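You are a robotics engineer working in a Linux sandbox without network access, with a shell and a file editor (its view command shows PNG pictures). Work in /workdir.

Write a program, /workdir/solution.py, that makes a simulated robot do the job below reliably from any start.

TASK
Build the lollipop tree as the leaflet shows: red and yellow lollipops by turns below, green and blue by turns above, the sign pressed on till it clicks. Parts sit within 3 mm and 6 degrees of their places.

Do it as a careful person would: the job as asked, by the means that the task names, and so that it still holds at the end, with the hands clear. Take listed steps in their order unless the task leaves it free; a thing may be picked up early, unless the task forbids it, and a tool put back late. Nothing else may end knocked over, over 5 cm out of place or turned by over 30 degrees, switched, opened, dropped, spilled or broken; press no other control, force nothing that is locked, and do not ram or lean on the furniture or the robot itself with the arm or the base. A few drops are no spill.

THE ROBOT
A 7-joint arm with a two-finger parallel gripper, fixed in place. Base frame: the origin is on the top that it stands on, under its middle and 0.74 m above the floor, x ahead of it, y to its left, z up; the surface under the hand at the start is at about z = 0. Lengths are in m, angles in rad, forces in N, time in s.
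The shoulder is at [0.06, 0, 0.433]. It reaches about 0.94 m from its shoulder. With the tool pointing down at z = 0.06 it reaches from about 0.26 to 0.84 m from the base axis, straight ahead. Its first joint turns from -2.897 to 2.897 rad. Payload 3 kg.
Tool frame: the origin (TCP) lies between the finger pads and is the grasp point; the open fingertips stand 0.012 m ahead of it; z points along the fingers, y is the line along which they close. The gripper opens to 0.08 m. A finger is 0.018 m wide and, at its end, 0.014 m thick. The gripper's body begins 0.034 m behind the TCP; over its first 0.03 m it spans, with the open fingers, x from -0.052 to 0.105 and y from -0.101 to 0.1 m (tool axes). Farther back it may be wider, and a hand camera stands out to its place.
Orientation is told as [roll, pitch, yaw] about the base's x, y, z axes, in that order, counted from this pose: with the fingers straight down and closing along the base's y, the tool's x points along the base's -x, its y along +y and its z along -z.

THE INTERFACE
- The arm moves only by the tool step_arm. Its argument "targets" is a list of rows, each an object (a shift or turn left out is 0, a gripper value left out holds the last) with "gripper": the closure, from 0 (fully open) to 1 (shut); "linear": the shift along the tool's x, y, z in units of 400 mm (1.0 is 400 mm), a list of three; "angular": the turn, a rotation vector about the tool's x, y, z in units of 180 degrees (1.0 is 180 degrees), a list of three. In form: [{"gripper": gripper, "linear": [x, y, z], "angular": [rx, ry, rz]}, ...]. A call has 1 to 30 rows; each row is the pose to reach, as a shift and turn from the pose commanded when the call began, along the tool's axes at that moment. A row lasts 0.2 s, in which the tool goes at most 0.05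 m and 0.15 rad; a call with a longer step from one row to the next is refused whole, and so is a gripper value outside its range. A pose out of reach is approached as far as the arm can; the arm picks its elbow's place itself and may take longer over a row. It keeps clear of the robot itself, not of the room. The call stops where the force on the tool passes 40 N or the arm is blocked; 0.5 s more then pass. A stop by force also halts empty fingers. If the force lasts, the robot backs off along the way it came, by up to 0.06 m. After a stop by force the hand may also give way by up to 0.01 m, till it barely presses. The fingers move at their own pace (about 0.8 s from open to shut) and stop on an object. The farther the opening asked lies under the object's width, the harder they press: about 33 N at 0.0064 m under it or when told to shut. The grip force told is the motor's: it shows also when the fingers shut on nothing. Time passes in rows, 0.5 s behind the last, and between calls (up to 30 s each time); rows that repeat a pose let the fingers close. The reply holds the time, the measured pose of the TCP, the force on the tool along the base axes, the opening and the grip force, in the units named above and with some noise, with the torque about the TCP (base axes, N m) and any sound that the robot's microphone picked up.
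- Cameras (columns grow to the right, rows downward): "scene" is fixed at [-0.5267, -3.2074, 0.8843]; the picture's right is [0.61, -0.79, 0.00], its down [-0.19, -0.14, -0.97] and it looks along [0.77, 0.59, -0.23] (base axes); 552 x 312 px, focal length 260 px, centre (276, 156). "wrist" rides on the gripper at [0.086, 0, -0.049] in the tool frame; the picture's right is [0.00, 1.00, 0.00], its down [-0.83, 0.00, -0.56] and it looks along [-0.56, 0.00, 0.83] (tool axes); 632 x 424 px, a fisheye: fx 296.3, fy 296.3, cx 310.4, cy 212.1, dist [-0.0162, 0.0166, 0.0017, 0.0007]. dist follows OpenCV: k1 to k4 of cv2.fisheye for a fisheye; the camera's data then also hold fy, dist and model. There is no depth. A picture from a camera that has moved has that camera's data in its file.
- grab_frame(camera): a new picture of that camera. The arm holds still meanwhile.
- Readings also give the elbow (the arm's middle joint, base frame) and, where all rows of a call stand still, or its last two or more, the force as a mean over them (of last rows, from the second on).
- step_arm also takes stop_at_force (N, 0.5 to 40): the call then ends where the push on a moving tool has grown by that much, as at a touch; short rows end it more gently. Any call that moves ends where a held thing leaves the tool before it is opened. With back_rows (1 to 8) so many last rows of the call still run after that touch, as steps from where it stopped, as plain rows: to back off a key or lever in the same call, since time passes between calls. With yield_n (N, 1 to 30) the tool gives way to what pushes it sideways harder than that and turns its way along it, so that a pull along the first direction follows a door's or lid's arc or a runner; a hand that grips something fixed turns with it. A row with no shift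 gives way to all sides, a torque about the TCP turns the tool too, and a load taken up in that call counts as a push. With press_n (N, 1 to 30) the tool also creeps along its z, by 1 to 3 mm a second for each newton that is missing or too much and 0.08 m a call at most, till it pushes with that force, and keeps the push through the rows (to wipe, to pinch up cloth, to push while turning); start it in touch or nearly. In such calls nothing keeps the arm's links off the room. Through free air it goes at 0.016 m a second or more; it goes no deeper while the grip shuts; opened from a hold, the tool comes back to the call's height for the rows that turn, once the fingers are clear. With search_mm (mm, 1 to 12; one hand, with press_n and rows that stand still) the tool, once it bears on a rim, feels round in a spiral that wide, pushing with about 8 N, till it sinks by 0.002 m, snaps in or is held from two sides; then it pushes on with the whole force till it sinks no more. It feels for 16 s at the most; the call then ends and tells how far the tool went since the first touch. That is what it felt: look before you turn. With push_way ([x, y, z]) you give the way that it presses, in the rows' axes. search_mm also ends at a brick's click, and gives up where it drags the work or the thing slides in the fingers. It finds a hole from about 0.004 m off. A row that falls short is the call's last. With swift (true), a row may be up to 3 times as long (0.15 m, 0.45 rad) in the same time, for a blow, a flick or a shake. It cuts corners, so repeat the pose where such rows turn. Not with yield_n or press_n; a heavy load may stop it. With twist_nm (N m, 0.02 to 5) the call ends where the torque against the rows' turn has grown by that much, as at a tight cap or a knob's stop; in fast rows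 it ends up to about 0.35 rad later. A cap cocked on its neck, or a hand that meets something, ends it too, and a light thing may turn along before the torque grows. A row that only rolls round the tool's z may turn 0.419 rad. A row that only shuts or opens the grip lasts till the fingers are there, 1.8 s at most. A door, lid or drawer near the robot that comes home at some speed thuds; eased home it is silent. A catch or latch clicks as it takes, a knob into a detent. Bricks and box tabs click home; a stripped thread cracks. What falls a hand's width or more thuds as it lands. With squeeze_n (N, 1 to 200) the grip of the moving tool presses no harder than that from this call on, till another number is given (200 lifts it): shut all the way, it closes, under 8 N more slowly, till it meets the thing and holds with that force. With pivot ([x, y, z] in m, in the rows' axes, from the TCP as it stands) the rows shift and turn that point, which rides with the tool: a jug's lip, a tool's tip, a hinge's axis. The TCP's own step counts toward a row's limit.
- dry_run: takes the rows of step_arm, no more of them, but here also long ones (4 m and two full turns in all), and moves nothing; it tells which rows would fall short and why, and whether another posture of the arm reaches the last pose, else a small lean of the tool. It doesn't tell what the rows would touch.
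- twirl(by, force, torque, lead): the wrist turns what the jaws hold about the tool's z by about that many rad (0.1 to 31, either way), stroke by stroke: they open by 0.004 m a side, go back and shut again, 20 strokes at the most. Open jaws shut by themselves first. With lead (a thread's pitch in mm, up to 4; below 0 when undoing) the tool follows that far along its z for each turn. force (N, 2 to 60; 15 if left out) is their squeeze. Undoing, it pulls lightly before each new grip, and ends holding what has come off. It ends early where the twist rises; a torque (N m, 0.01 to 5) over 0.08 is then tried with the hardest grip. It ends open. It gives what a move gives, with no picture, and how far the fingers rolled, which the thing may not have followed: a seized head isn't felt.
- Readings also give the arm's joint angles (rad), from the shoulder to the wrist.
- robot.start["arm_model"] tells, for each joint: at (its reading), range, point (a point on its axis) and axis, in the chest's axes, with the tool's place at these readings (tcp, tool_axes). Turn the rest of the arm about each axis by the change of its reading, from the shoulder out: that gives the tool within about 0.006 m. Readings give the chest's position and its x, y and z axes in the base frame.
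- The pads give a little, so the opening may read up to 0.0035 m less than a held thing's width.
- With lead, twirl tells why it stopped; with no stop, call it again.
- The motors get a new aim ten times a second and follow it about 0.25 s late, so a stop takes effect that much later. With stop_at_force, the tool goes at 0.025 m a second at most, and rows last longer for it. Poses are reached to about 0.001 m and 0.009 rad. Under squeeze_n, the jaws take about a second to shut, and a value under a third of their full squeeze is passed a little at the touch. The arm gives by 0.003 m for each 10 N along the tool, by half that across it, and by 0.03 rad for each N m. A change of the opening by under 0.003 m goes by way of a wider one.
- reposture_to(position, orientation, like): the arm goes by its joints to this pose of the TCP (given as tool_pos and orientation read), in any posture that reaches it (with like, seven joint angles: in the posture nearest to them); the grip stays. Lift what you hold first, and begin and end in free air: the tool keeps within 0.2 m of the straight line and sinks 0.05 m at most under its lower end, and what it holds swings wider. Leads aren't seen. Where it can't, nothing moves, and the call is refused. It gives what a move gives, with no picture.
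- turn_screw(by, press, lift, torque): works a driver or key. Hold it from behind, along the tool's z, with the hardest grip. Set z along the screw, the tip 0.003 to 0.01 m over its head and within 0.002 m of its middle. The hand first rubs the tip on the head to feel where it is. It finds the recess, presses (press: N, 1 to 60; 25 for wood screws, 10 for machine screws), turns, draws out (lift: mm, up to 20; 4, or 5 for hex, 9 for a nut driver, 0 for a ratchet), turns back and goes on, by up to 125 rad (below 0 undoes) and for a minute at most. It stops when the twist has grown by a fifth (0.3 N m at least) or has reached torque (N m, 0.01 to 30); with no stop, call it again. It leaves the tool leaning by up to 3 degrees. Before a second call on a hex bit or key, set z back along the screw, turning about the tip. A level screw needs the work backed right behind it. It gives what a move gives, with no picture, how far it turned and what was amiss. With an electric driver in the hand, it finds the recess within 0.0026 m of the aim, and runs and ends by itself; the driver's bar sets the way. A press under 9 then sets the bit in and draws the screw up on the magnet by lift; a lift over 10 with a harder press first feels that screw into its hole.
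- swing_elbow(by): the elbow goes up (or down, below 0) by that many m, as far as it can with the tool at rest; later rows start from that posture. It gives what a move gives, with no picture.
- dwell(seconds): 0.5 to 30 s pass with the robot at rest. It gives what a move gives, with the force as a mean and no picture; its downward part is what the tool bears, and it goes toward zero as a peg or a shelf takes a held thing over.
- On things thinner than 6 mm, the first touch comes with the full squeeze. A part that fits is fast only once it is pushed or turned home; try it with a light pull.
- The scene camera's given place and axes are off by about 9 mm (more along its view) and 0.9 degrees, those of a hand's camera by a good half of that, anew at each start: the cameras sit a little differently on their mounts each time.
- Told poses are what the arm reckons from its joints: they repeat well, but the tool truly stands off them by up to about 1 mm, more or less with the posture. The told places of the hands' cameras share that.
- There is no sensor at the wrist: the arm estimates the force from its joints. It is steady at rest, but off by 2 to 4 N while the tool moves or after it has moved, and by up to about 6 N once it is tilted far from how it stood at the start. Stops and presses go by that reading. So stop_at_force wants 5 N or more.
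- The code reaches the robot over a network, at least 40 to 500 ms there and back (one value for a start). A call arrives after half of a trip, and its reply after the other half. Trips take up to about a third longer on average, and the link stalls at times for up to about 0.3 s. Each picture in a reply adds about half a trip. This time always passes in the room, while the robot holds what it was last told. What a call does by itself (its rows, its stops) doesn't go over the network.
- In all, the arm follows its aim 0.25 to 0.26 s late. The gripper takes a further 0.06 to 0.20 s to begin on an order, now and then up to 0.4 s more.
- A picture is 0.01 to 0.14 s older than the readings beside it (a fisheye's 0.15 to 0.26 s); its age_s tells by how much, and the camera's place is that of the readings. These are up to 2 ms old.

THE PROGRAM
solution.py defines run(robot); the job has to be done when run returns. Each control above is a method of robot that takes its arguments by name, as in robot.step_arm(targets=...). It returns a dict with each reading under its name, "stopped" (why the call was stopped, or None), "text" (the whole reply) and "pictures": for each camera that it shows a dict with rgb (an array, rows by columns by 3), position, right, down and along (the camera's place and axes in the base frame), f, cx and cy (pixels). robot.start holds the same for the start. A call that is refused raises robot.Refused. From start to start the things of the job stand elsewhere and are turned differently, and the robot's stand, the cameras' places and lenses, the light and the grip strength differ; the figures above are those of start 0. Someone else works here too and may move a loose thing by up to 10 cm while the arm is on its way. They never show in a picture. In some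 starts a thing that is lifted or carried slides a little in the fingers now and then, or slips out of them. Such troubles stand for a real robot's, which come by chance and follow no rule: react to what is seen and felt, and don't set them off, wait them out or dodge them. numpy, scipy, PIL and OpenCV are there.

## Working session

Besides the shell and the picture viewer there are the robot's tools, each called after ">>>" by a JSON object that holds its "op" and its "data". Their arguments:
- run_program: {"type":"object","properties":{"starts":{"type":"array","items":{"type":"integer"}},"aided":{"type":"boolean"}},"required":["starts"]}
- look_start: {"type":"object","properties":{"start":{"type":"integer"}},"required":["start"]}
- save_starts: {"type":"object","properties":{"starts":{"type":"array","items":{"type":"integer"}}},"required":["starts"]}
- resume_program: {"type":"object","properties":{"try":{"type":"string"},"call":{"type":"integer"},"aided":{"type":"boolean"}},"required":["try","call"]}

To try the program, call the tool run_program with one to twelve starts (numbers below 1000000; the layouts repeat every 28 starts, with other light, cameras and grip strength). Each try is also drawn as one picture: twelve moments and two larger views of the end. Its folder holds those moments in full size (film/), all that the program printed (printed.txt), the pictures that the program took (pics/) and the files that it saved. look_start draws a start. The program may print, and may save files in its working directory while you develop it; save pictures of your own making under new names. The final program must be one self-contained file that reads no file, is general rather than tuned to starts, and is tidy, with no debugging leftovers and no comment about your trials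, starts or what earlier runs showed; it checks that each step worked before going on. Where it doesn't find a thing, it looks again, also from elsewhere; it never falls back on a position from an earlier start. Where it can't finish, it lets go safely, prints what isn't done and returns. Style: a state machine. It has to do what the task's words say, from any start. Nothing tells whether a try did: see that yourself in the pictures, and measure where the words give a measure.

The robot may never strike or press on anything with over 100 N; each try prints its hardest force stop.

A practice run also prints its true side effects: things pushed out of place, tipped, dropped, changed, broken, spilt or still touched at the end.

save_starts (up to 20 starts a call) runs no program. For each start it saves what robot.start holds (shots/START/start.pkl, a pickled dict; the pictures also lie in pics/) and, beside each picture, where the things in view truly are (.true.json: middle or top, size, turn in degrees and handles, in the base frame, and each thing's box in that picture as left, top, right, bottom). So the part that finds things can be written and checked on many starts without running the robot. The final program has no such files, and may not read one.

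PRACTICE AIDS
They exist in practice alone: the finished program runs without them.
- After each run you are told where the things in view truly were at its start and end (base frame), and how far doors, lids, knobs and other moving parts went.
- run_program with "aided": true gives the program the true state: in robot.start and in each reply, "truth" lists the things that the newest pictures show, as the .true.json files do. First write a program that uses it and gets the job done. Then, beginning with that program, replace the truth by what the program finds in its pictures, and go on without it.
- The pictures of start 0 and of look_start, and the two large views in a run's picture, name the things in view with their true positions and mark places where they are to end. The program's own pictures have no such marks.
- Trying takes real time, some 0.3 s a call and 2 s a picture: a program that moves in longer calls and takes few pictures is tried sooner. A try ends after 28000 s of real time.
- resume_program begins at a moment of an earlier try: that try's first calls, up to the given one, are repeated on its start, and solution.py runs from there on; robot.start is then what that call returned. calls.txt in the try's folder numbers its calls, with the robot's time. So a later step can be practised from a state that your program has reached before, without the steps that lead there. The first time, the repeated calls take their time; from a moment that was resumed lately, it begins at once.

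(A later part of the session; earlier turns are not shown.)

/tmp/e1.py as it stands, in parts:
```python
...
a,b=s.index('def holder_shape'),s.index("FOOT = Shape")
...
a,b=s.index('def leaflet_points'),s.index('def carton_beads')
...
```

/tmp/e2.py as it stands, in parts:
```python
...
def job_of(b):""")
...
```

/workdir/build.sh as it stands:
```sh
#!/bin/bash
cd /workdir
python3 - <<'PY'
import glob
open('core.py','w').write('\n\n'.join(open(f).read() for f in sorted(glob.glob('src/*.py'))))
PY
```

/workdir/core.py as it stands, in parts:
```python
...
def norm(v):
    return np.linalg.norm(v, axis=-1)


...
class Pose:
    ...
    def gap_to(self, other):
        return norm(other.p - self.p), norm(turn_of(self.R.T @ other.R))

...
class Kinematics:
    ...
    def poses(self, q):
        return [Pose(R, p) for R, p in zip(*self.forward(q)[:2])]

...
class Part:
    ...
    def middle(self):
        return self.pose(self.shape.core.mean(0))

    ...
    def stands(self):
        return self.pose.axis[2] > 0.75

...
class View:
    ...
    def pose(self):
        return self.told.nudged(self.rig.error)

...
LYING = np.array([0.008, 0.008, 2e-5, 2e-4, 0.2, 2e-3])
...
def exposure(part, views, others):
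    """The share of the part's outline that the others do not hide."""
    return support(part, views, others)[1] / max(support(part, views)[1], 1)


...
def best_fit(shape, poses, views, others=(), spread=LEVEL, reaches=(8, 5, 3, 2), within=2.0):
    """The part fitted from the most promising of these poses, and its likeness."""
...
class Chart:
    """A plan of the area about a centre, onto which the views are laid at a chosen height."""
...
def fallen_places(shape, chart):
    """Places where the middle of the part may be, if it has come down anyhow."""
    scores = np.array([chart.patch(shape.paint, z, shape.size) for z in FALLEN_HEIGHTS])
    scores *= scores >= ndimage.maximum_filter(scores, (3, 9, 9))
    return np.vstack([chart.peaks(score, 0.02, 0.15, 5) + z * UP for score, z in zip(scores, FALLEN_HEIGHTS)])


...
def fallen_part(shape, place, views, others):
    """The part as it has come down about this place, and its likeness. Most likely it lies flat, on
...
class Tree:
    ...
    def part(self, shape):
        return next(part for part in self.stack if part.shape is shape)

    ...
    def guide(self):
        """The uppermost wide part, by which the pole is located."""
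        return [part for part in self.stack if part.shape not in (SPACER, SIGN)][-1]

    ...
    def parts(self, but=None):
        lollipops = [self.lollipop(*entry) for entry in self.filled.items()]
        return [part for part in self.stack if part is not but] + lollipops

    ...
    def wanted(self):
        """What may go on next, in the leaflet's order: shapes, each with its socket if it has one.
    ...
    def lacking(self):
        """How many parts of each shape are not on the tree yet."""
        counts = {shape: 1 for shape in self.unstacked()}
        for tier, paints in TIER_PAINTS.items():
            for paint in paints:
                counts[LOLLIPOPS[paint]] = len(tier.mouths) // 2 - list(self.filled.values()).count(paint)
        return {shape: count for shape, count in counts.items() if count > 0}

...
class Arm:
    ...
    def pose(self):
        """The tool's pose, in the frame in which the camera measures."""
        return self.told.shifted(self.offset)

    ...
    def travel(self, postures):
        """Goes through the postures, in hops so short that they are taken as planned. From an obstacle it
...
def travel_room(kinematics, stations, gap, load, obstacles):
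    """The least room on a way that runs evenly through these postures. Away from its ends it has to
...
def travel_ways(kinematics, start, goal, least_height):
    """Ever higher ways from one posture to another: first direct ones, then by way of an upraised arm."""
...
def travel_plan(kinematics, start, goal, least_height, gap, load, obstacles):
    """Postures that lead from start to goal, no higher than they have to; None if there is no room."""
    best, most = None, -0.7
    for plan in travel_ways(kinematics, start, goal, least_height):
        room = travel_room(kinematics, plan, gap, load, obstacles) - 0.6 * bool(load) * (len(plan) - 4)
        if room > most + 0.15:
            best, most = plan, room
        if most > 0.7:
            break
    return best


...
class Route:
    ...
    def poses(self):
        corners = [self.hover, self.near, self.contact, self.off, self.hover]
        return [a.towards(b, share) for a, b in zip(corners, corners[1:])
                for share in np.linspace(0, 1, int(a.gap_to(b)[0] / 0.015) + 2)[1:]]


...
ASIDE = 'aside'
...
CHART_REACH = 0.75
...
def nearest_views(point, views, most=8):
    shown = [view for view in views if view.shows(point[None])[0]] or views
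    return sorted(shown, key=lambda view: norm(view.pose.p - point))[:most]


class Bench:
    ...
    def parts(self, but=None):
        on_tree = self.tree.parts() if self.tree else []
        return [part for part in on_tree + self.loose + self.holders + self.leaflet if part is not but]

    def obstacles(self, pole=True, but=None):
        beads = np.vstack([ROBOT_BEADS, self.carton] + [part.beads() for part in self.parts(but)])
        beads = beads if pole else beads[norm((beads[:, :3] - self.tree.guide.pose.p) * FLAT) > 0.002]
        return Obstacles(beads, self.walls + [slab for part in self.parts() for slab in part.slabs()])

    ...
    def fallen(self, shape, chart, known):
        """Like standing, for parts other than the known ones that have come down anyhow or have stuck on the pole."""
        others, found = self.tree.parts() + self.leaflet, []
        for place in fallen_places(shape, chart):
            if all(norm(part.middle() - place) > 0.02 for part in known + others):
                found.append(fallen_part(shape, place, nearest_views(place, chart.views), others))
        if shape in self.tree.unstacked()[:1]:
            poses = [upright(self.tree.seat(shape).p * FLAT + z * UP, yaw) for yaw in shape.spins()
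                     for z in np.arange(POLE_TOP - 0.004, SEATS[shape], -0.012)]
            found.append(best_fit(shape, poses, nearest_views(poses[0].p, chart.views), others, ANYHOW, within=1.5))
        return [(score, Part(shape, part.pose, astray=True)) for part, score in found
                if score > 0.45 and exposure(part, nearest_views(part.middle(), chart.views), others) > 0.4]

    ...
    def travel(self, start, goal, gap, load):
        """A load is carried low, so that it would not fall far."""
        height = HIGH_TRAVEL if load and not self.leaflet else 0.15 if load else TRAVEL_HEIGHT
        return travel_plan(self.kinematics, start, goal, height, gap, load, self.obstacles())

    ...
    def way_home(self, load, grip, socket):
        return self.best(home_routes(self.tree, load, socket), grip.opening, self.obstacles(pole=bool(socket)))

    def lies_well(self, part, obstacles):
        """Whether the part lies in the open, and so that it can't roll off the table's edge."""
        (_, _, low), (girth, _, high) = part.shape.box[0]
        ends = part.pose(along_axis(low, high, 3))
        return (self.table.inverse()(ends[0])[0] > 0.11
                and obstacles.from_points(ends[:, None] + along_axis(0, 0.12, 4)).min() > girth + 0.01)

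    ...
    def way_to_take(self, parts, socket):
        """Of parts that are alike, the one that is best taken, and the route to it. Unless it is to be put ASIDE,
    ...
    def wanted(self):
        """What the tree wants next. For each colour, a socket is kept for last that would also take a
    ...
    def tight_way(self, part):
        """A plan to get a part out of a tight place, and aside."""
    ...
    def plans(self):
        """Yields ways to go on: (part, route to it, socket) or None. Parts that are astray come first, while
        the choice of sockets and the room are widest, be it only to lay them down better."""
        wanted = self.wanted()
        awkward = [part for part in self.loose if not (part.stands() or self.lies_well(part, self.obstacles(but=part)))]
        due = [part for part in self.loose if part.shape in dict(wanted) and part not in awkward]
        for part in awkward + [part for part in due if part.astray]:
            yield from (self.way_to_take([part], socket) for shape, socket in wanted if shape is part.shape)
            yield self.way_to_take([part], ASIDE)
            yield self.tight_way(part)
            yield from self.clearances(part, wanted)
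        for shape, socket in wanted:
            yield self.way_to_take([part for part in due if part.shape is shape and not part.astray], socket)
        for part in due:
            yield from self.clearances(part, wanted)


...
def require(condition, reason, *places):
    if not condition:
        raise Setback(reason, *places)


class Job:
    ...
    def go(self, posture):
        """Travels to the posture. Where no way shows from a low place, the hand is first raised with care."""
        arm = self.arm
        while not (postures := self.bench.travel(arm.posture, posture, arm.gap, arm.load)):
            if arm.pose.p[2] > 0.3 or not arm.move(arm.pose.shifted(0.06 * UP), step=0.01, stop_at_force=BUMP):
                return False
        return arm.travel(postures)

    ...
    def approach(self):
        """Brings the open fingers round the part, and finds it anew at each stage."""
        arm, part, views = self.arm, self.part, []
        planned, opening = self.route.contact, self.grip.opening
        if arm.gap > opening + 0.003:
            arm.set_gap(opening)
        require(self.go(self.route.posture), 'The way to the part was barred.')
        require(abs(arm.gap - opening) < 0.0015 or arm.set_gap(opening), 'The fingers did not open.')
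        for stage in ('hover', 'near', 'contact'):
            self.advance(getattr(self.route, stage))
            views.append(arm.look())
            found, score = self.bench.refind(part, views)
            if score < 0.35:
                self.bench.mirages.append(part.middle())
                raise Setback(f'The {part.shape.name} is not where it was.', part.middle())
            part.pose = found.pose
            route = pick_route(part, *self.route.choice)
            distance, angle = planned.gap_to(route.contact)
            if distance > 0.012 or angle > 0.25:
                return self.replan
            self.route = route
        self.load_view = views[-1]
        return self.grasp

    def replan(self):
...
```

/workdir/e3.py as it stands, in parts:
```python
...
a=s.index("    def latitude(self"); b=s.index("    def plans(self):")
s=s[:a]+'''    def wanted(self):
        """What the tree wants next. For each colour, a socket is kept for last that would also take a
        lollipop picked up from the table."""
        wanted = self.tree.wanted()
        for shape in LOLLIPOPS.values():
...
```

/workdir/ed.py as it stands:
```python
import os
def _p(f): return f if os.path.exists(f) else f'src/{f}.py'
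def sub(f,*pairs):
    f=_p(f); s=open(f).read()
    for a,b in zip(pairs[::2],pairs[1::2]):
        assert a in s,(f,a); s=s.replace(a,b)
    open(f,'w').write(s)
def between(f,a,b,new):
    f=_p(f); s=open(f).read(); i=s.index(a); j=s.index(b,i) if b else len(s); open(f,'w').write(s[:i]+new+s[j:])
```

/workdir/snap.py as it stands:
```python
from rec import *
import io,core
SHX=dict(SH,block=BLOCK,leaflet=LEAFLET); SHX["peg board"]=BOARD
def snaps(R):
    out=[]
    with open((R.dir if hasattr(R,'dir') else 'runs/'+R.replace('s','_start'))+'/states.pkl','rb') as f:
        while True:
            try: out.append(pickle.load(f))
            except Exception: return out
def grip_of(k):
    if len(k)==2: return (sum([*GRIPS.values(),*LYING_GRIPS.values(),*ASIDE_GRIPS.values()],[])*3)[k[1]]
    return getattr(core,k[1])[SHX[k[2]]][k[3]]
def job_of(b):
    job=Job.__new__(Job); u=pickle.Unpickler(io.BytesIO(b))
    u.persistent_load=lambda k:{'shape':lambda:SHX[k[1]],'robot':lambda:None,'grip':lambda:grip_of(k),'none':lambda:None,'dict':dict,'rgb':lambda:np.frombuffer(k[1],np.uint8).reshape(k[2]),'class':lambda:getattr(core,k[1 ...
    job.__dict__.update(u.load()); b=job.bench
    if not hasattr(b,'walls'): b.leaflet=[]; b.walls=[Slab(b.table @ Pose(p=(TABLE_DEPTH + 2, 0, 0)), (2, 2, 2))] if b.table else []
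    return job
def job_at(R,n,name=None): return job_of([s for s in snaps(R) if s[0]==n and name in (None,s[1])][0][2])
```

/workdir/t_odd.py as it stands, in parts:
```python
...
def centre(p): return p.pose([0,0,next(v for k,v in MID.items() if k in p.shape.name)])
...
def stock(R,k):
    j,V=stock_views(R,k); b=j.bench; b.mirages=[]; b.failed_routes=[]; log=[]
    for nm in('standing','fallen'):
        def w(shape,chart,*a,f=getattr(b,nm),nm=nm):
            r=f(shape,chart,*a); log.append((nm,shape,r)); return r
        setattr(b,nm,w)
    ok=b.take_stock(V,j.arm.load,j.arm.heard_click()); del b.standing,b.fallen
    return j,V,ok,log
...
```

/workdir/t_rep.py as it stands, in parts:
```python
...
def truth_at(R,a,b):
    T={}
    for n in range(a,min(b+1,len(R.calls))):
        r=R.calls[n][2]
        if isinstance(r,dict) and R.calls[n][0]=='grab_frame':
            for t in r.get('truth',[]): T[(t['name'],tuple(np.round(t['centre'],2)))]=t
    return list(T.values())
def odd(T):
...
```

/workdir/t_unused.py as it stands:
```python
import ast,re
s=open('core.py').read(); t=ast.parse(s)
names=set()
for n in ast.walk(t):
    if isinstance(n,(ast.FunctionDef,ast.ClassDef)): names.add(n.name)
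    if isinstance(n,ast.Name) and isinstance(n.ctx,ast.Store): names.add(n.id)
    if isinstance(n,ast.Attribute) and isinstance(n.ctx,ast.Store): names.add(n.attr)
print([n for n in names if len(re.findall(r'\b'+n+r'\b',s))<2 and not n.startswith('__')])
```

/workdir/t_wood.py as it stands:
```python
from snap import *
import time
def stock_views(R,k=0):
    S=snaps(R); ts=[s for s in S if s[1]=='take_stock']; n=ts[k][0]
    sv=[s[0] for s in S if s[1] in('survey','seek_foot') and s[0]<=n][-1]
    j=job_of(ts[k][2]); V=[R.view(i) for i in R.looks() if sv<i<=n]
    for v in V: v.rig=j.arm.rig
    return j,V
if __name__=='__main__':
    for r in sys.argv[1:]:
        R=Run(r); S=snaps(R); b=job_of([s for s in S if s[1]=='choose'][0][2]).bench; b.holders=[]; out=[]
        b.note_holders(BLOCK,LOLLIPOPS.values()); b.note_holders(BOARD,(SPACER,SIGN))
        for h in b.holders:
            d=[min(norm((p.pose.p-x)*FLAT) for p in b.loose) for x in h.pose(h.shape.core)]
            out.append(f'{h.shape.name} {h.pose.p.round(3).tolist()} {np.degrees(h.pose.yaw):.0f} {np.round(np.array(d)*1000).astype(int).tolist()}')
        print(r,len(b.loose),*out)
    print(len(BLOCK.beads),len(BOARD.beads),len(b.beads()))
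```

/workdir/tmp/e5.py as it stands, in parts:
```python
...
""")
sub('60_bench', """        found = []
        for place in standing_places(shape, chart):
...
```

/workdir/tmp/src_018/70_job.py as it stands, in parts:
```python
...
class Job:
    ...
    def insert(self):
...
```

View /workdir/tmp/m1.png

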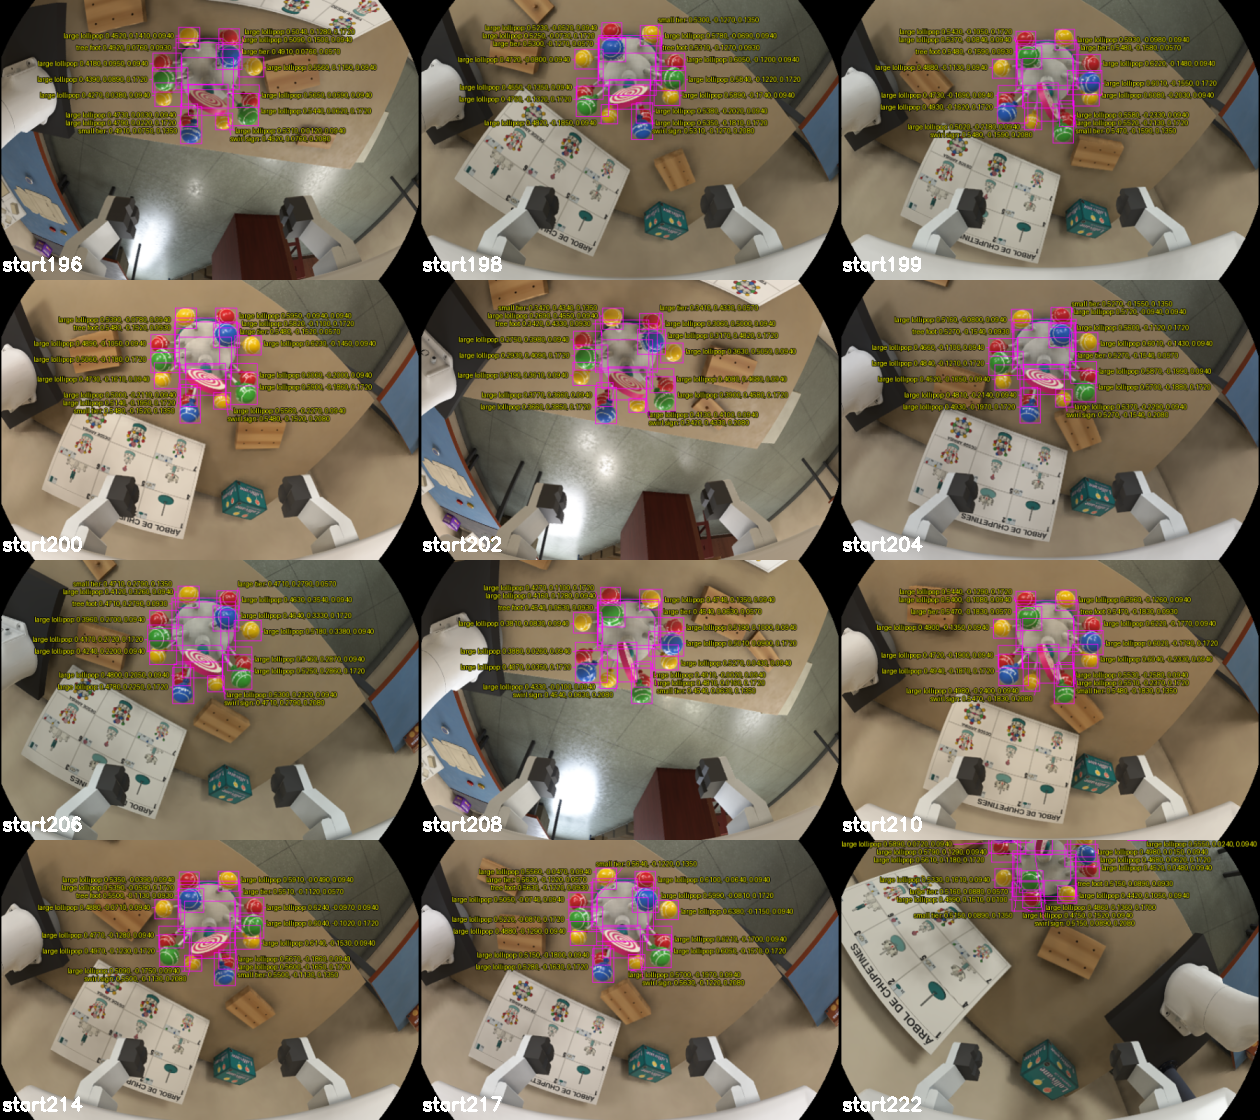

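```bash
cd /workdir; cat t_odd.py | head -40; grep -n "def fallen_part" -A32 src/40_find.py; grep -n "def fallen_places" -A22 src/40_find.py; grep -n "def exposure" -A14 src/35_fit.py; grep -n "def hidden" -A8 src/35_fit.py; grep -n "def best_fit" -A16 src/35_fit.py
```

```text
from t_wood import *
from t_rep import truth_at,odd
import core
MID={'lollipop':-0.034,'spacer':0.022,'sign':0.039,'tier':0.017}
def centre(p): return p.pose([0,0,next(v for k,v in MID.items() if k in p.shape.name)])
def cases(r):
    R=Run(r); S=snaps(R); seen={}
    for k,s in enumerate([s for s in S if s[1]=='take_stock']):
        n=s[0]; sv=[x[0] for x in S if x[1] in('survey','seek_foot') and x[0]<=n][-1]
        T=[t for t in truth_at(R,sv,n) if odd([t])]; key=tuple(sorted(tuple(np.round(t['centre'],2)) for t in T))
        seen[key]=seen.get(key,0)+1
        if T and seen[key]<=2: yield R,k,n,T
def stock(R,k):
    j,V=stock_views(R,k); b=j.bench; b.mirages=[]; b.failed_routes=[]; log=[]
    for nm in('standing','fallen'):
        def w(shape,chart,*a,f=getattr(b,nm),nm=nm):
            r=f(shape,chart,*a); log.append((nm,shape,r)); return r
        setattr(b,nm,w)
    ok=b.take_stock(V,j.arm.load,j.arm.heard_click()); del b.standing,b.fallen
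    return j,V,ok,log
if __name__=='__main__':
  for r in sys.argv[1:]:
    for R,k,n,T in cases(r):
        j,V,ok,log=stock(R,k); b=j.bench; out=[]; sc={id(p):s for _,_,r_ in log for s,p in r_}; A=[p for p in b.loose if p.astray]
        for t in T:
            d=[norm(centre(p)-t['centre']) for p in b.loose] or [1]; p=b.loose[int(np.argmin(d))] if b.loose else None
            if min(d)<0.03: out.append(f"{odd([t])[0]}:{min(d)*1000:.0f}mm t{np.degrees(np.arccos(p.pose.axis[2])):.0f} s{sc[id(p)]:.2f}"+('' if p.astray else ' STANDING')); A=[a for a in A if a is not p]
            else: out.append(odd([t])[0]+':MISSED')
        low=[f'{p.shape.name[:3]}{np.round(p.pose.p*1000).astype(int).tolist()}s{sc[id(p)]:.2f}' for p in b.loose if not p.astray and sc[id(p)]<.5]
        print(r,k,n,f'v{len(V)}','' if ok else 'NOTREE','load'*bool(j.arm.load),*out,*[f'FALSE {p.shape.name[:3]}{np.round(p.pose.p*1000).astype(int).tolist()}s{sc[id(p)]:.2f}' for p in A],*(['weak']+low if low else []),flush=True)
113:def fallen_part(shape, place, views, others):
114-    """The part as it has come down about this place, and its likeness. Most likely it lies flat, on
115-    the table or on a block."""
116-    def fitted(kind, middle, tilts, spread):
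117-        return best_fit(kind, fallen_poses(kind, middle, tilts, views), views, others, spread, within=1.5)
118-
119-    head, score = fitted(shape.head, place, FALLEN_TILTS, ANYHOW)
120-    if score < 0.3:
121-        return Part(shape, head.pose), score
122-    propped = (head, score) if shape.head is shape else fitted(shape, head.middle(), FALLEN_TILTS, ANYHOW)
123-    height = shape.rest[0] + BLOCK_TOP * (head.middle()[2] > shape.rest[0] + 0.7 * BLOCK_TOP)
124-    flat = fitted(shape, head.middle() * FLAT + height * UP, shape.rest[1:], LYING)
125-    return propped if propped[1] > flat[1] + 0.1 and propped[0].bottom() > -0.004 else flat
126-
127-
128-def holder_under(shape, parts, known):
129-    """The holder in which most of these parts stand, or None if they are too few to tell. Where they
130-    leave a choice, it is taken to be where one was known."""
131-    places, best, most = np.array([part.pose.p * FLAT for part in parts]), None, 0.6 * len(shape.core)
132-    for p, q in itertools.combinations(places, 2):
133-        for a, b in itertools.permutations(shape.core, 2):
134-            if abs(norm(q - p) - norm(b - a)) < 0.006:
135-                pose = upright((p + q) / 2, bearing(q - p) - bearing(b - a)) @ Pose(p=-(a + b) / 2)
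136-                filled = np.sum(np.exp(-(norm(pose(shape.core)[:, None] - places).min(1) / 0.008) ** 2))
137-                filled += 0.8 * any(norm(old.pose.p - pose.p) < 0.012 for old in known)
138-                if filled > most:
139-                    best, most = Part(shape, pose), filled
140-    return best
141-
142-
143-def table_gains(views, foot):
144-    """Colour gains that make the table round the foot look like TABLE_RGB."""
145-    points = foot.pose(ring(0.1, 0, 72))
78:def fallen_places(shape, chart):
79-    """Places where the middle of the part may be, if it has come down anyhow."""
80-    scores = np.array([chart.patch(shape.paint, z, shape.size) for z in FALLEN_HEIGHTS])
81-    scores *= scores >= ndimage.maximum_filter(scores, (3, 9, 9))
82-    return np.vstack([chart.peaks(score, 0.02, 0.15, 5) + z * UP for score, z in zip(scores, FALLEN_HEIGHTS)])
83-
84-
85-def streak_share(paint, points, ways, radius, views):
86-    """Like paint_shares, less what is seen at that radius on both sides of the lines along the ways."""
87-    seen = count = 0
88-    for view in views:
89-        (pixels, shown), beside = view.sight(points), radius * unit(np.cross(points - view.pose.p, ways))
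90-        on, left, right = (view.paint_at(paint, spots)
91-                           for spots in (pixels, view.project(points - beside), view.project(points + beside)))
92-        seen, count = seen + (on - (left + right) / 2) * shown, count + shown
93-    return np.maximum(seen, 0) / np.maximum(count, min(len(views), 2))
94-
95-
96-def fallen_poses(shape, middle, tilts, views):
97-    """The poses about this middle, with one of these tilts, that best agree with the part's marks.
98-    The sign may also stand on its edge."""
99-    centred = Pose(p=-shape.core.mean(0))
100-    if not shape.marks:
44:def exposure(part, views, others):
45-    """The share of the part's outline that the others do not hide."""
46-    return support(part, views, others)[1] / max(support(part, views)[1], 1)
47-
48-
49-def fit(parts, views, spread=LEVEL, reaches=(6, 4, 2, 2), others=(), calibrate=False):
50-    """Moves the parts until their outlines lie on the edges in the views. `spread` tells how far
51-    each may shift, and turn about its own axes. With calibrate, the camera's seat is solved too."""
52-    rig, count = views[0].rig, len(parts)
53-    priors = [part.pose for part in parts]
54-    firmness = np.concatenate([np.tile(spread, count), MOUNT_SPREAD if calibrate else np.full(6, 1e-9)]) ** -2.0
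55-    for reach in reaches:
56-        rows, offsets, weights = [], [], []
57-        for k, part in enumerate(parts):
58-            for view in views:
99:def hidden(part, views, others):
100-    """Whether the views show too little of the part's place to tell if it is there."""
101-    return len(paint_samples(part, views, others)) < 2 or support(part, views, others)[1] < 40
102-
103-
104-def likeness(part, views, others=(), within=1.2):
105-    """From 0 to 1: how well outline and colour bear out that the part is there. A pale mark, which is
106-    lost from afar, does not count."""
107-    share, tried = support(part, views, others, within)
118:def best_fit(shape, poses, views, others=(), spread=LEVEL, reaches=(8, 5, 3, 2), within=2.0):
119-    """The part fitted from the most promising of these poses, and its likeness."""
120-    parts = [Part(shape, pose) for pose in poses]
121-    for part in parts:
122-        fit([part], views, spread, reaches[:2], others)
123-    best = parts[0] if len(parts) == 1 else max(parts, key=lambda part: evidence(part, views, others, 1.5 * within))
124-    fit([best], views, spread, reaches[2:], others)
125-    return best, likeness(best, views, others, within)
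126-
127-
128-def lower_end(part):
129-    return part.pose(part.shape.box[0, 0] * UP)
130-
131-
132-def print_stays(before, after, head):
133-    """Whether the white print on the head of a held lollipop is where it was in the earlier picture."""
134-    x, y = np.rint(before.of_load().project(head)).astype(int)
```

```bash
cd /workdir; grep -n "take_stock\|choose\|lifted\|slipped\|cut short\|not to be" runs/034_start222/log.txt | tail -70 | cut -c1-200
```

```text
10:[33] t=42 take_stock 
15:[33] t=42 choose 
46:[65] t=125 choose large tier
75:[91] t=172 choose spacer
104:[118] t=220 choose small tier
140:[147] t=265 choose sign
183:[187] t=342 choose yellow lollipop
219:[217] t=404 choose red lollipop
253:[250] t=464 choose yellow lollipop
289:[282] t=523 choose red lollipop
321:[311] t=573 choose yellow lollipop
376:[353] t=644 choose red lollipop
411:[388] t=712 choose red lollipop
447:[443] t=810 take_stock yellow lollipop
449:[443] t=810 choose yellow lollipop
472:[496] t=930 take_stock yellow lollipop
478:[496] t=930 choose yellow lollipop
509:[526] t=1001 choose yellow lollipop
541:[556] t=1062 choose blue lollipop
594:[618] t=1167 take_stock green lollipop
596:[618] t=1167 choose green lollipop
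607:   SETBACK The red lollipop was not lifted. | 
625:[674] t=1286 take_stock red lollipop
627:[674] t=1286 choose red lollipop
666:[707] t=1368 choose red lollipop
698:[737] t=1430 choose green lollipop
732:[767] t=1481 choose blue lollipop
743:[795] t=1523 take_stock blue lollipop
745:[795] t=1523 choose blue lollipop
750:[804] t=1556 take_stock blue lollipop
752:[804] t=1556 choose blue lollipop
757:[814] t=1597 take_stock blue lollipop
759:[814] t=1597 choose blue lollipop
766:[832] t=1658 take_stock blue lollipop
768:[832] t=1658 choose blue lollipop
770:   SETBACK What is needed next is not to be seen or not to be reached. | 
782:[859] t=1726 take_stock blue lollipop
784:[859] t=1726 choose blue lollipop
811:[914] t=1844 take_stock red lollipop
818:[914] t=1844 choose red lollipop
827:[921] t=1883 choose red lollipop
836:[929] t=1899 choose red lollipop
854:   SETBACK The way to the tree was cut short. | 
870:   SETBACK The way to the tree was cut short. | 
879:   SETBACK The way to the tree was cut short. | 
891:[981] t=2002 take_stock red lollipop
907:   SETBACK The way to the tree was cut short. | 
916:   SETBACK The way to the tree was cut short. | 
925:   SETBACK The way to the tree was cut short. | 
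937:[1017] t=2085 take_stock red lollipop
964:[1033] t=2134 choose red lollipop
984:[1068] t=2186 take_stock red lollipop
986:[1068] t=2186 choose red lollipop
991:[1077] t=2217 take_stock red lollipop
993:[1077] t=2217 choose red lollipop
998:[1087] t=2254 take_stock red lollipop
1000:[1087] t=2254 choose red lollipop
1007:[1105] t=2310 take_stock red lollipop
1009:[1105] t=2310 choose red lollipop
1011:   SETBACK What is needed next is not to be seen or not to be reached. | 
```

```bash
cd /workdir; cat > tmp/v12.py <<'E'
import sys,time; sys.path.insert(0,'/workdir')
from t_odd import *
import core
R=Run('034s222'); S=[s for s in snaps(R) if s[1]=='take_stock']
print([(k,s[0]) for k,s in enumerate(S)])
g=[p for p in job_at(R,859,'choose').bench.loose if p.astray][0]; print(g.shape.name,g.pose.p,g.pose.axis)
for k,s in enumerate(S):
    if s[0] not in map(int,sys.argv[1:]): continue
    j,V,ok,log=stock(R,k); b=j.bench; others=b.tree.parts()+b.leaflet
    ch=Chart(V,b.table([0.3,0,0]),CHART_REACH,b.table)
    P=fallen_places(g.shape,ch); d=norm(P-g.middle())
    NV=nearest_views(g.middle(),V)
    f,sc=best_fit(g.shape,[g.pose],NV,others,LYING,within=1.5)
    print(s[0],len(V),'cand',d.min().round(3),'refit',round(sc,2),np.round(f.pose.gap_to(g.pose),3),'expo',round(exposure(f,NV,others),2),'found',[(p.shape.name[:3],p.pose.p.round(3)) for p in b.loose if p.astray],flush=True)
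    if d.min()<0.03:
        f,sc=fallen_part(g.shape,P[d.argmin()],NV,others); print('    fallen_part',round(sc,2),np.round(f.pose.gap_to(g.pose),3),round(exposure(f,NV,others),2))
E
(timeout 100 python3 tmp/v12.py 618 674 795 804 832 > tmp/o1.txt 2>&1 &  timeout 100 python3 tmp/v12.py 859 914 1068 1105 > tmp/o2.txt 2>&1; wait); cat tmp/o1.txt tmp/o2.txt
```

```text
[(0, 33), (1, 443), (2, 496), (3, 618), (4, 674), (5, 795), (6, 804), (7, 814), (8, 832), (9, 859), (10, 914), (11, 981), (12, 1017), (13, 1068), (14, 1077), (15, 1087), (16, 1105)]
green lollipop [0.47 0.16 0.02] [-0.98 -0.07  0.16]
618 12 cand 0.002 refit 0.83 [0.   0.06] expo 0.66 found [('gre', array([0.47, 0.15, 0.02]))]
    fallen_part 0.78 [0.   0.08] 0.5
674 12 cand 0.014 refit 0.83 [0.   0.01] expo 0.38 found [('red', array([ 0.67, -0.05,  0.02]))]
    fallen_part 0.84 [0.   0.01] 0.38
795 9 cand 0.011 refit 0.79 [0. 0.] expo 0.4 found []
[(0, 33), (1, 443), (2, 496), (3, 618), (4, 674), (5, 795), (6, 804), (7, 814), (8, 832), (9, 859), (10, 914), (11, 981), (12, 1017), (13, 1068), (14, 1077), (15, 1087), (16, 1105)]
green lollipop [0.47 0.16 0.02] [-0.98 -0.07  0.16]
859 9 cand 0.002 refit 0.65 [0. 0.] expo 0.4 found [('gre', array([0.47, 0.16, 0.02]))]
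    fallen_part 0.65 [0. 0.] 0.4
914 12 cand 0.002 refit 0.86 [0.   0.03] expo 0.36 found [('red', array([ 0.67, -0.03,  0.02]))]
    fallen_part 0.86 [0.   0.03] 0.35
1068 9 cand 0.005 refit 0.84 [0.   0.01] expo 0.34 found []
```

```bash
cd /workdir; python3 - <<'E'
from ed import *
sub('60_bench', "if score > 0.45 and exposure(part, nearest_views(part.middle(), chart.views), others) > 0.4]", "if score > 0.45 and score * exposure(part, nearest_views(part.middle(), chart.views), others) > 0.2]")
sub('55_plan', """    best, most = None, -0.7
    for plan in travel_ways(kinematics, start, goal, least_height):
        room = travel_room(kinematics, plan, gap, load, obstacles) - 0.6 * bool(load) * (len(plan) - 4)
        if room > most + 0.15:
            best, most = plan, room
""", """    best, most = None, -np.inf
    for plan in travel_ways(kinematics, start, goal, least_height):
        room = travel_room(kinematics, plan, gap, load, obstacles)
        merit = room - 0.6 * bool(load) * (len(plan) - 4)
        if room > -0.55 and merit > most + 0.15:
            best, most = plan, merit
""")
E
./build.sh; awk 'length>120' core.py
cat > tmp/v13.py <<'E'
import sys,time; sys.path.insert(0,'/workdir')
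from t_odd import *
import core
R=Run('034s222')
for k in map(int,sys.argv[1:]):
    j,V,ok,log=stock(R,k); b=j.bench
    print(k,[(p.shape.name[:3],(p.pose.p*1000).round().tolist(),p.astray) for p in b.loose],flush=True)
    for g in [p for p in b.loose if p.shape.name.startswith('green') and p.astray]:
        t=time.time(); w=b.wanted()
        print('  tree',[bool(b.way_to_take([g],s)) for sh,s in w if sh is g.shape],'aside',bool(b.way_to_take([g],ASIDE)),'tight',bool(b.tight_way(g)),round(time.time()-t),flush=True)
    plan=next(filter(None,b.plans()),None)
    if plan: print('    ->',plan[0].shape.name,plan[0].pose.p*1000,plan[2] if plan[2] is ASIDE else 'tree',round(plan[1].cost,2),flush=True)
E
(timeout 100 python3 tmp/v13.py 4 > tmp/o1.txt 2>&1 &  timeout 100 python3 tmp/v13.py 10 > tmp/o2.txt 2>&1; wait); cat tmp/o1.txt tmp/o2.txt
```

```text
4 [('blu', [788.0, 186.0, 89.0], False), ('gre', [813.0, 121.0, 89.0], False), ('red', [667.0, -50.0, 16.0], True), ('gre', [465.0, 158.0, 16.0], True)]
  tree [] aside True tight True 8
    -> green lollipop [465.27 158.14  16.  ] aside 4.82
10 [('red', [672.0, -28.0, 16.0], True), ('gre', [466.0, 157.0, 16.0], True)]
  tree [] aside True tight True 8
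    -> red lollipop [672.1  -28.05  16.  ] tree 0.69
```

```bash
cd /workdir; python3 - <<'E'
from ed import *
sub('60_bench', """        \"\"\"Yields ways to go on: (part, route to it, socket) or None. Parts that are astray come first, while
        the choice of sockets and the room are widest, be it only to lay them down better.\"\"\"
        wanted = self.wanted()
        awkward = [part for part in self.loose if not (part.stands() or self.lies_well(part, self.obstacles(but=part)))]
""", """        \"\"\"Yields ways to go on: (part, route to it, socket) or None. Parts that are astray come first, from the
        tree outwards, while the choice of sockets and the room are widest, be it only to lay them down better.\"\"\"
        wanted = self.wanted()
        awkward = [part for part in self.loose if not (part.stands() or self.lies_well(part, self.obstacles(but=part)))]
        awkward.sort(key=lambda part: norm(part.middle() - self.tree.guide.pose.p))
""")
E
./build.sh; awk 'length>120' core.py
cat > tmp/v14.py <<'E'
import sys,time,glob; sys.path.insert(0,'/workdir')
from t_odd import *
import core
runs=[d[5:].replace('_start','s') for d in sorted(glob.glob('runs/03[1-4]_start*'),reverse=True)][int(sys.argv[1])::2]
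for r in runs:
    if r=='034s222': continue
    try:
        R=Run(r); S=snaps(R)
        for k,s in enumerate([s for s in S if s[1]=='take_stock']):
            n=s[0]; sv=[x[0] for x in S if x[1] in('survey','seek_foot') and x[0]<=n][-1]
            T=[t for t in truth_at(R,sv,n) if odd([t])]
            if not T or k>4: continue
            j,V,ok,log=stock(R,k); b=j.bench; others=b.tree.parts()+b.leaflet; out=[]
            for nm,sh,res in log:
                if nm!='fallen': continue
                for sc,p in res:
                    e=exposure(p,nearest_views(p.middle(),V),others)
                    true=min(norm(centre(p)-t['centre']) for t in T)<0.03
                    if e<0.45 or (p in b.loose and not true): out.append(f"{'TRUE' if true else 'false'} {sh.name[:3]} s{sc:.2f} e{e:.2f}{' CHOSEN' if p in b.loose else ''}")
            miss=[odd([t])[0] for t in T if min([norm(centre(p)-t['centre']) for p in b.loose] or [1])>0.03]
            print(r,k,len(V),out,'MISSED '+str(miss) if miss else '',flush=True)
    except Exception as e: print(r,'ERR',repr(e),flush=True)
E
(timeout 270 python3 tmp/v14.py 0 > tmp/o1.txt 2>&1 &  timeout 270 python3 tmp/v14.py 1 > tmp/o2.txt 2>&1; wait); cat tmp/o1.txt tmp/o2.txt
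```

```text
(no output)
```

```bash
cd /workdir; cat > tmp/v14.py <<'E'
import sys,time,glob; sys.path.insert(0,'/workdir')
from t_odd import *
import core
runs=[d[5:].replace('_start','s') for d in sorted(glob.glob('runs/03[1-4]_start*'),reverse=True)][int(sys.argv[1])::2]
for r in runs:
    if r=='034s222': continue
    try:
        R=Run(r); A=snaps(R); S=[(i,s) for i,s in enumerate(A) if s[1]=='take_stock']; done=0
        for k,(i,s) in enumerate(S):
            if i+1>=len(A) or k==0: continue
            after=job_of(A[i+1][2]); b0=after.bench
            lack=sum(b0.tree.lacking().values())-bool(after.arm.load)-len([p for p in b0.loose if not p.astray])
            if lack<=0 or done>=2: continue
            done+=1
            j,V,ok,log=stock(R,k); b=j.bench; others=b.tree.parts()+b.leaflet; out=[]
            for nm,sh,res in log:
                if nm!='fallen': continue
                for sc,p in res:
                    e=exposure(p,nearest_views(p.middle(),V),others)
                    if e<0.45: out.append(f"{sh.name[:3]} {np.round(p.middle()*1000).tolist()} s{sc:.2f} e{e:.2f}{' CHOSEN' if p in b.loose else ''}")
            f=lambda B:[(p.shape.name[:3],np.round(p.middle()*100).astype(int).tolist()) for p in B.loose if p.astray]
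            print(r,k,len(V),'lack',lack,out,'same' if len(f(b))==len(f(b0)) else f'DIFF {f(b0)} -> {f(b)}',flush=True)
    except Exception as e: print(r,'ERR',repr(e),flush=True)
E
(timeout 240 python3 tmp/v14.py 0 > tmp/o1.txt 2>&1 &  timeout 240 python3 tmp/v14.py 1 > tmp/o2.txt 2>&1; wait); cat tmp/o1.txt tmp/o2.txt
```

```text
034s208 1 12 lack 1 [] same
034s198 2 9 lack 1 [] same
034s198 3 12 lack 2 [] same
033s194 1 9 lack 1 [] same
033s194 2 9 lack 1 [] same
033s184 3 12 lack 1 [] same
033s180 1 12 lack 1 [] same
033s175 2 12 lack 1 [] same
033s175 4 12 lack 1 [] same
034s202 1 12 lack 1 [] same
034s199 2 12 lack 1 [] same
034s199 3 12 lack 2 [] same
033s181 2 9 lack 1 [] same
033s181 3 9 lack 1 [] same
033s177 2 9 lack 1 [] same
033s174 2 12 lack 1 [] same
033s174 3 9 lack 1 [] same
032s146 1 12 lack 1 [] same
032s146 2 12 lack 1 [] same
032s144 1 12 lack 1 [] same
```

```bash
cd /workdir; python3 - <<'E'
from ed import *
sub('70_job', """                self.route = route
                require(self.go(route.posture), 'The way to the tree was cut short.')
                return self.align
""", """                self.route, arrived = route, self.go(route.posture)
                self.misses += 0 if arrived else 2
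                require(arrived, 'The way to the tree was cut short.')
                return self.align
""")
E
./build.sh; awk 'length>120' core.py; python3 t_unused.py
cat > tmp/v15.py <<'E'
import sys,re; sys.path.insert(0,'/workdir')
from snap import *
import core
for r,n in (('034s222',944),('034s222',987),('032s145',378)):
    j=job_at(r,n,'carry'); b=j.bench; a=j.arm; route=b.way_home(a.load,j.grip,j.socket); K=b.kinematics
    P=b.travel(a.posture,route.posture,a.gap,a.load)
    print(r,n,None if P is None else (len(P),round(travel_room(K,P,a.gap,a.load,b.obstacles()),2),[p.p.round(2).tolist() for p in K.poses(P)]))
E
(timeout 100 python3 tmp/v15.py > tmp/o1.txt 2>&1 &  timeout 100 python3 tmp/v13.py 10 > tmp/o2.txt 2>&1; wait); cat tmp/o1.txt tmp/o2.txt; diff core_034.py core.py; head -16 core.py; grep -n -i "start\b\|trial\|debug\|open(\|TODO" core.py
```

```text
[]
034s222 944 (5, np.float64(-0.15), [[0.67, -0.03, 0.14], [0.67, -0.03, 0.14], [0.65, 0.08, 0.58], [0.46, 0.18, 0.19], [0.46, 0.18, 0.19]])
034s222 987 (5, np.float64(-0.54), [[0.66, -0.03, 0.19], [0.66, -0.03, 0.19], [0.65, 0.08, 0.58], [0.46, 0.18, 0.19], [0.46, 0.18, 0.19]])
032s145 378 None
10 [('red', [672.0, -28.0, 16.0], True), ('gre', [466.0, 157.0, 16.0], True)]
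  tree [] aside True tight True 10
    -> green lollipop [465.63 157.17  16.  ] aside 4.33
1460c1460
<     best, most = None, -0.7
---
>     best, most = None, -np.inf
1462,1464c1462,1465
<         room = travel_room(kinematics, plan, gap, load, obstacles) - 0.6 * bool(load) * (len(plan) - 4)
<         if room > most + 0.15:
<             best, most = plan, room
---
>         room = travel_room(kinematics, plan, gap, load, obstacles)
>         merit = room - 0.6 * bool(load) * (len(plan) - 4)
>         if room > -0.55 and merit > most + 0.15:
>             best, most = plan, merit
1785c1786
<                 if score > 0.45 and exposure(part, nearest_views(part.middle(), chart.views), others) > 0.4]
---
>                 if score > 0.45 and score * exposure(part, nearest_views(part.middle(), chart.views), others) > 0.2]
1973,1974c1974,1975
<         """Yields ways to go on: (part, route to it, socket) or None. Parts that are astray come first, while
<         the choice of sockets and the room are widest, be it only to lay them down better."""
---
>         """Yields ways to go on: (part, route to it, socket) or None. Parts that are astray come first, from the
>         tree outwards, while the choice of sockets and the room are widest, be it only to lay them down better."""
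1976a1978
>         awkward.sort(key=lambda part: norm(part.middle() - self.tree.guide.pose.p))
2257,2258c2259,2261
<                 self.route = route
<                 require(self.go(route.posture), 'The way to the tree was cut short.')
---
>                 self.route, arrived = route, self.go(route.posture)
>                 self.misses += 0 if arrived else 2
>                 require(arrived, 'The way to the tree was cut short.')
"""Builds the lollipop tree as the leaflet shows.

The parts are found by fitting their outlines in pictures of the wrist camera. The state machine `Job`, at the
end of this file, takes one part after another, measures how it sits in the fingers, puts it on and checks it.
After a setback it looks the table over and plans anew. Lengths are in m, angles in rad, forces in N.
"""

import copy
import itertools

import cv2
import numpy as np
from scipy import ndimage
from scipy.spatial.distance import cdist
from scipy.spatial.transform import Rotation

117:    def __init__(self, start):
118:        model = start['arm_model']
119:        chest = Pose(np.array(start['chest axes']).T, start['chest position'])
250:    def __init__(self, start, end, radius, contrast):
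251:        self.start, self.radius, self.contrast = np.array(start, float), radius, contrast
252:        self.axis, self.length = unit(end - self.start), norm(end - self.start)
259:            rim = self.start + height * self.axis + self.radius * out
262:        across = eye - self.start - self.axis * ((eye - self.start) @ self.axis)
268:            pieces.append((self.start + self.radius * out + heights * self.axis, same * self.axis, same * out))
273:        height, rise = (points - self.start) @ self.axis, ways @ self.axis + 1e-12
274:        off, drift = points - self.start - height[:, None] * self.axis, ways - rise[:, None] * self.axis
284:        return pose(self.start)[2] + min(rise * self.length, 0) - self.radius * np.sqrt(max(1 - rise ** 2, 0))
291:            centres, size = self.start + heights[:, None] * self.axis, self.radius
296:                                 for r in radii]) + self.start + self.axis * self.length / 2
1244:        self.robot, self.kinematics = robot, Kinematics(robot.start)
1246:        self.note(robot.start)
1247:        self.rig = Rig(self.told.inverse() @ told_pose(robot.start['pictures']['wrist']))
1275:            start, (distance, angle) = path[-1], path[-1].gap_to(pose)
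1277:            path += [start.towards(pose, k / count) for k in range(1, count + 1)]
1287:    def hop(self, start, end, splits=3):
1295:            middle = (start + end) / 2
1296:            return splits > 0 and self.hop(start, middle, splits - 1) and self.hop(middle, end, splits - 1)
1306:            for start, end in zip(stations, stations[1:]):
1307:                if not self.hop(start, end):
1309:                        self.hop(self.posture, start)
1447:def travel_ways(kinematics, start, goal, least_height):
1452:            ends = [lifted(kinematics, posture, height, nearest) for posture in (start, goal)]
1454:            between = [np.array([bearing(middle), -0.1, 0, 1.9, 0, 1.0, (start[6] + goal[6]) / 2])] * upraised
1455:            yield [start, ends[0], *between, ends[1], goal]
1458:def travel_plan(kinematics, start, goal, least_height, gap, load, obstacles):
1459:    """Postures that lead from start to goal, no higher than they have to; None if there is no room."""
1461:    for plan in travel_ways(kinematics, start, goal, least_height):
1867:    def travel(self, start, goal, gap, load):
1870:        return travel_plan(self.kinematics, start, goal, height, gap, load, self.obstacles())
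```

```bash
cd /workdir; cp core.py core_035.py; cp -r src src_bak_035; cp core.py solution.py; python3 -c "import solution; print(solution.run)"; tail -25 solution.py; pgrep -af python | head
```

```text
<function run at 0x7f0026dc0fe0>
        self.retreat()
        if not self.bench.tree:
            return self.seek_foot
        if arm.load and (self.misses >= MOST_MISSES or self.socket is ASIDE):
            return self.lay_down
        return self.survey if self.doubtful or not arm.load or self.setbacks % 3 == 0 else self.gauge

    def finish(self):
        arm, tree = self.arm, self.bench.tree
        self.retreat()
        if arm.load and self.holding():
            self.go_aside()
            self.let_go()
        arm.travel([arm.posture, lifted(arm.kinematics, arm.posture, HIGH_TRAVEL)])
        if not tree:
            print('Not done: the foot of the tree was not found.')
        elif tree.lacking():
            print('Not on the tree: ' + ', '.join(f'{count} x {shape.name}' for shape, count in tree.lacking().items()))
        else:
            print('The tree is built.')


def run(robot):
    job = Job(robot)
    job.run(job.seek_foot)
```

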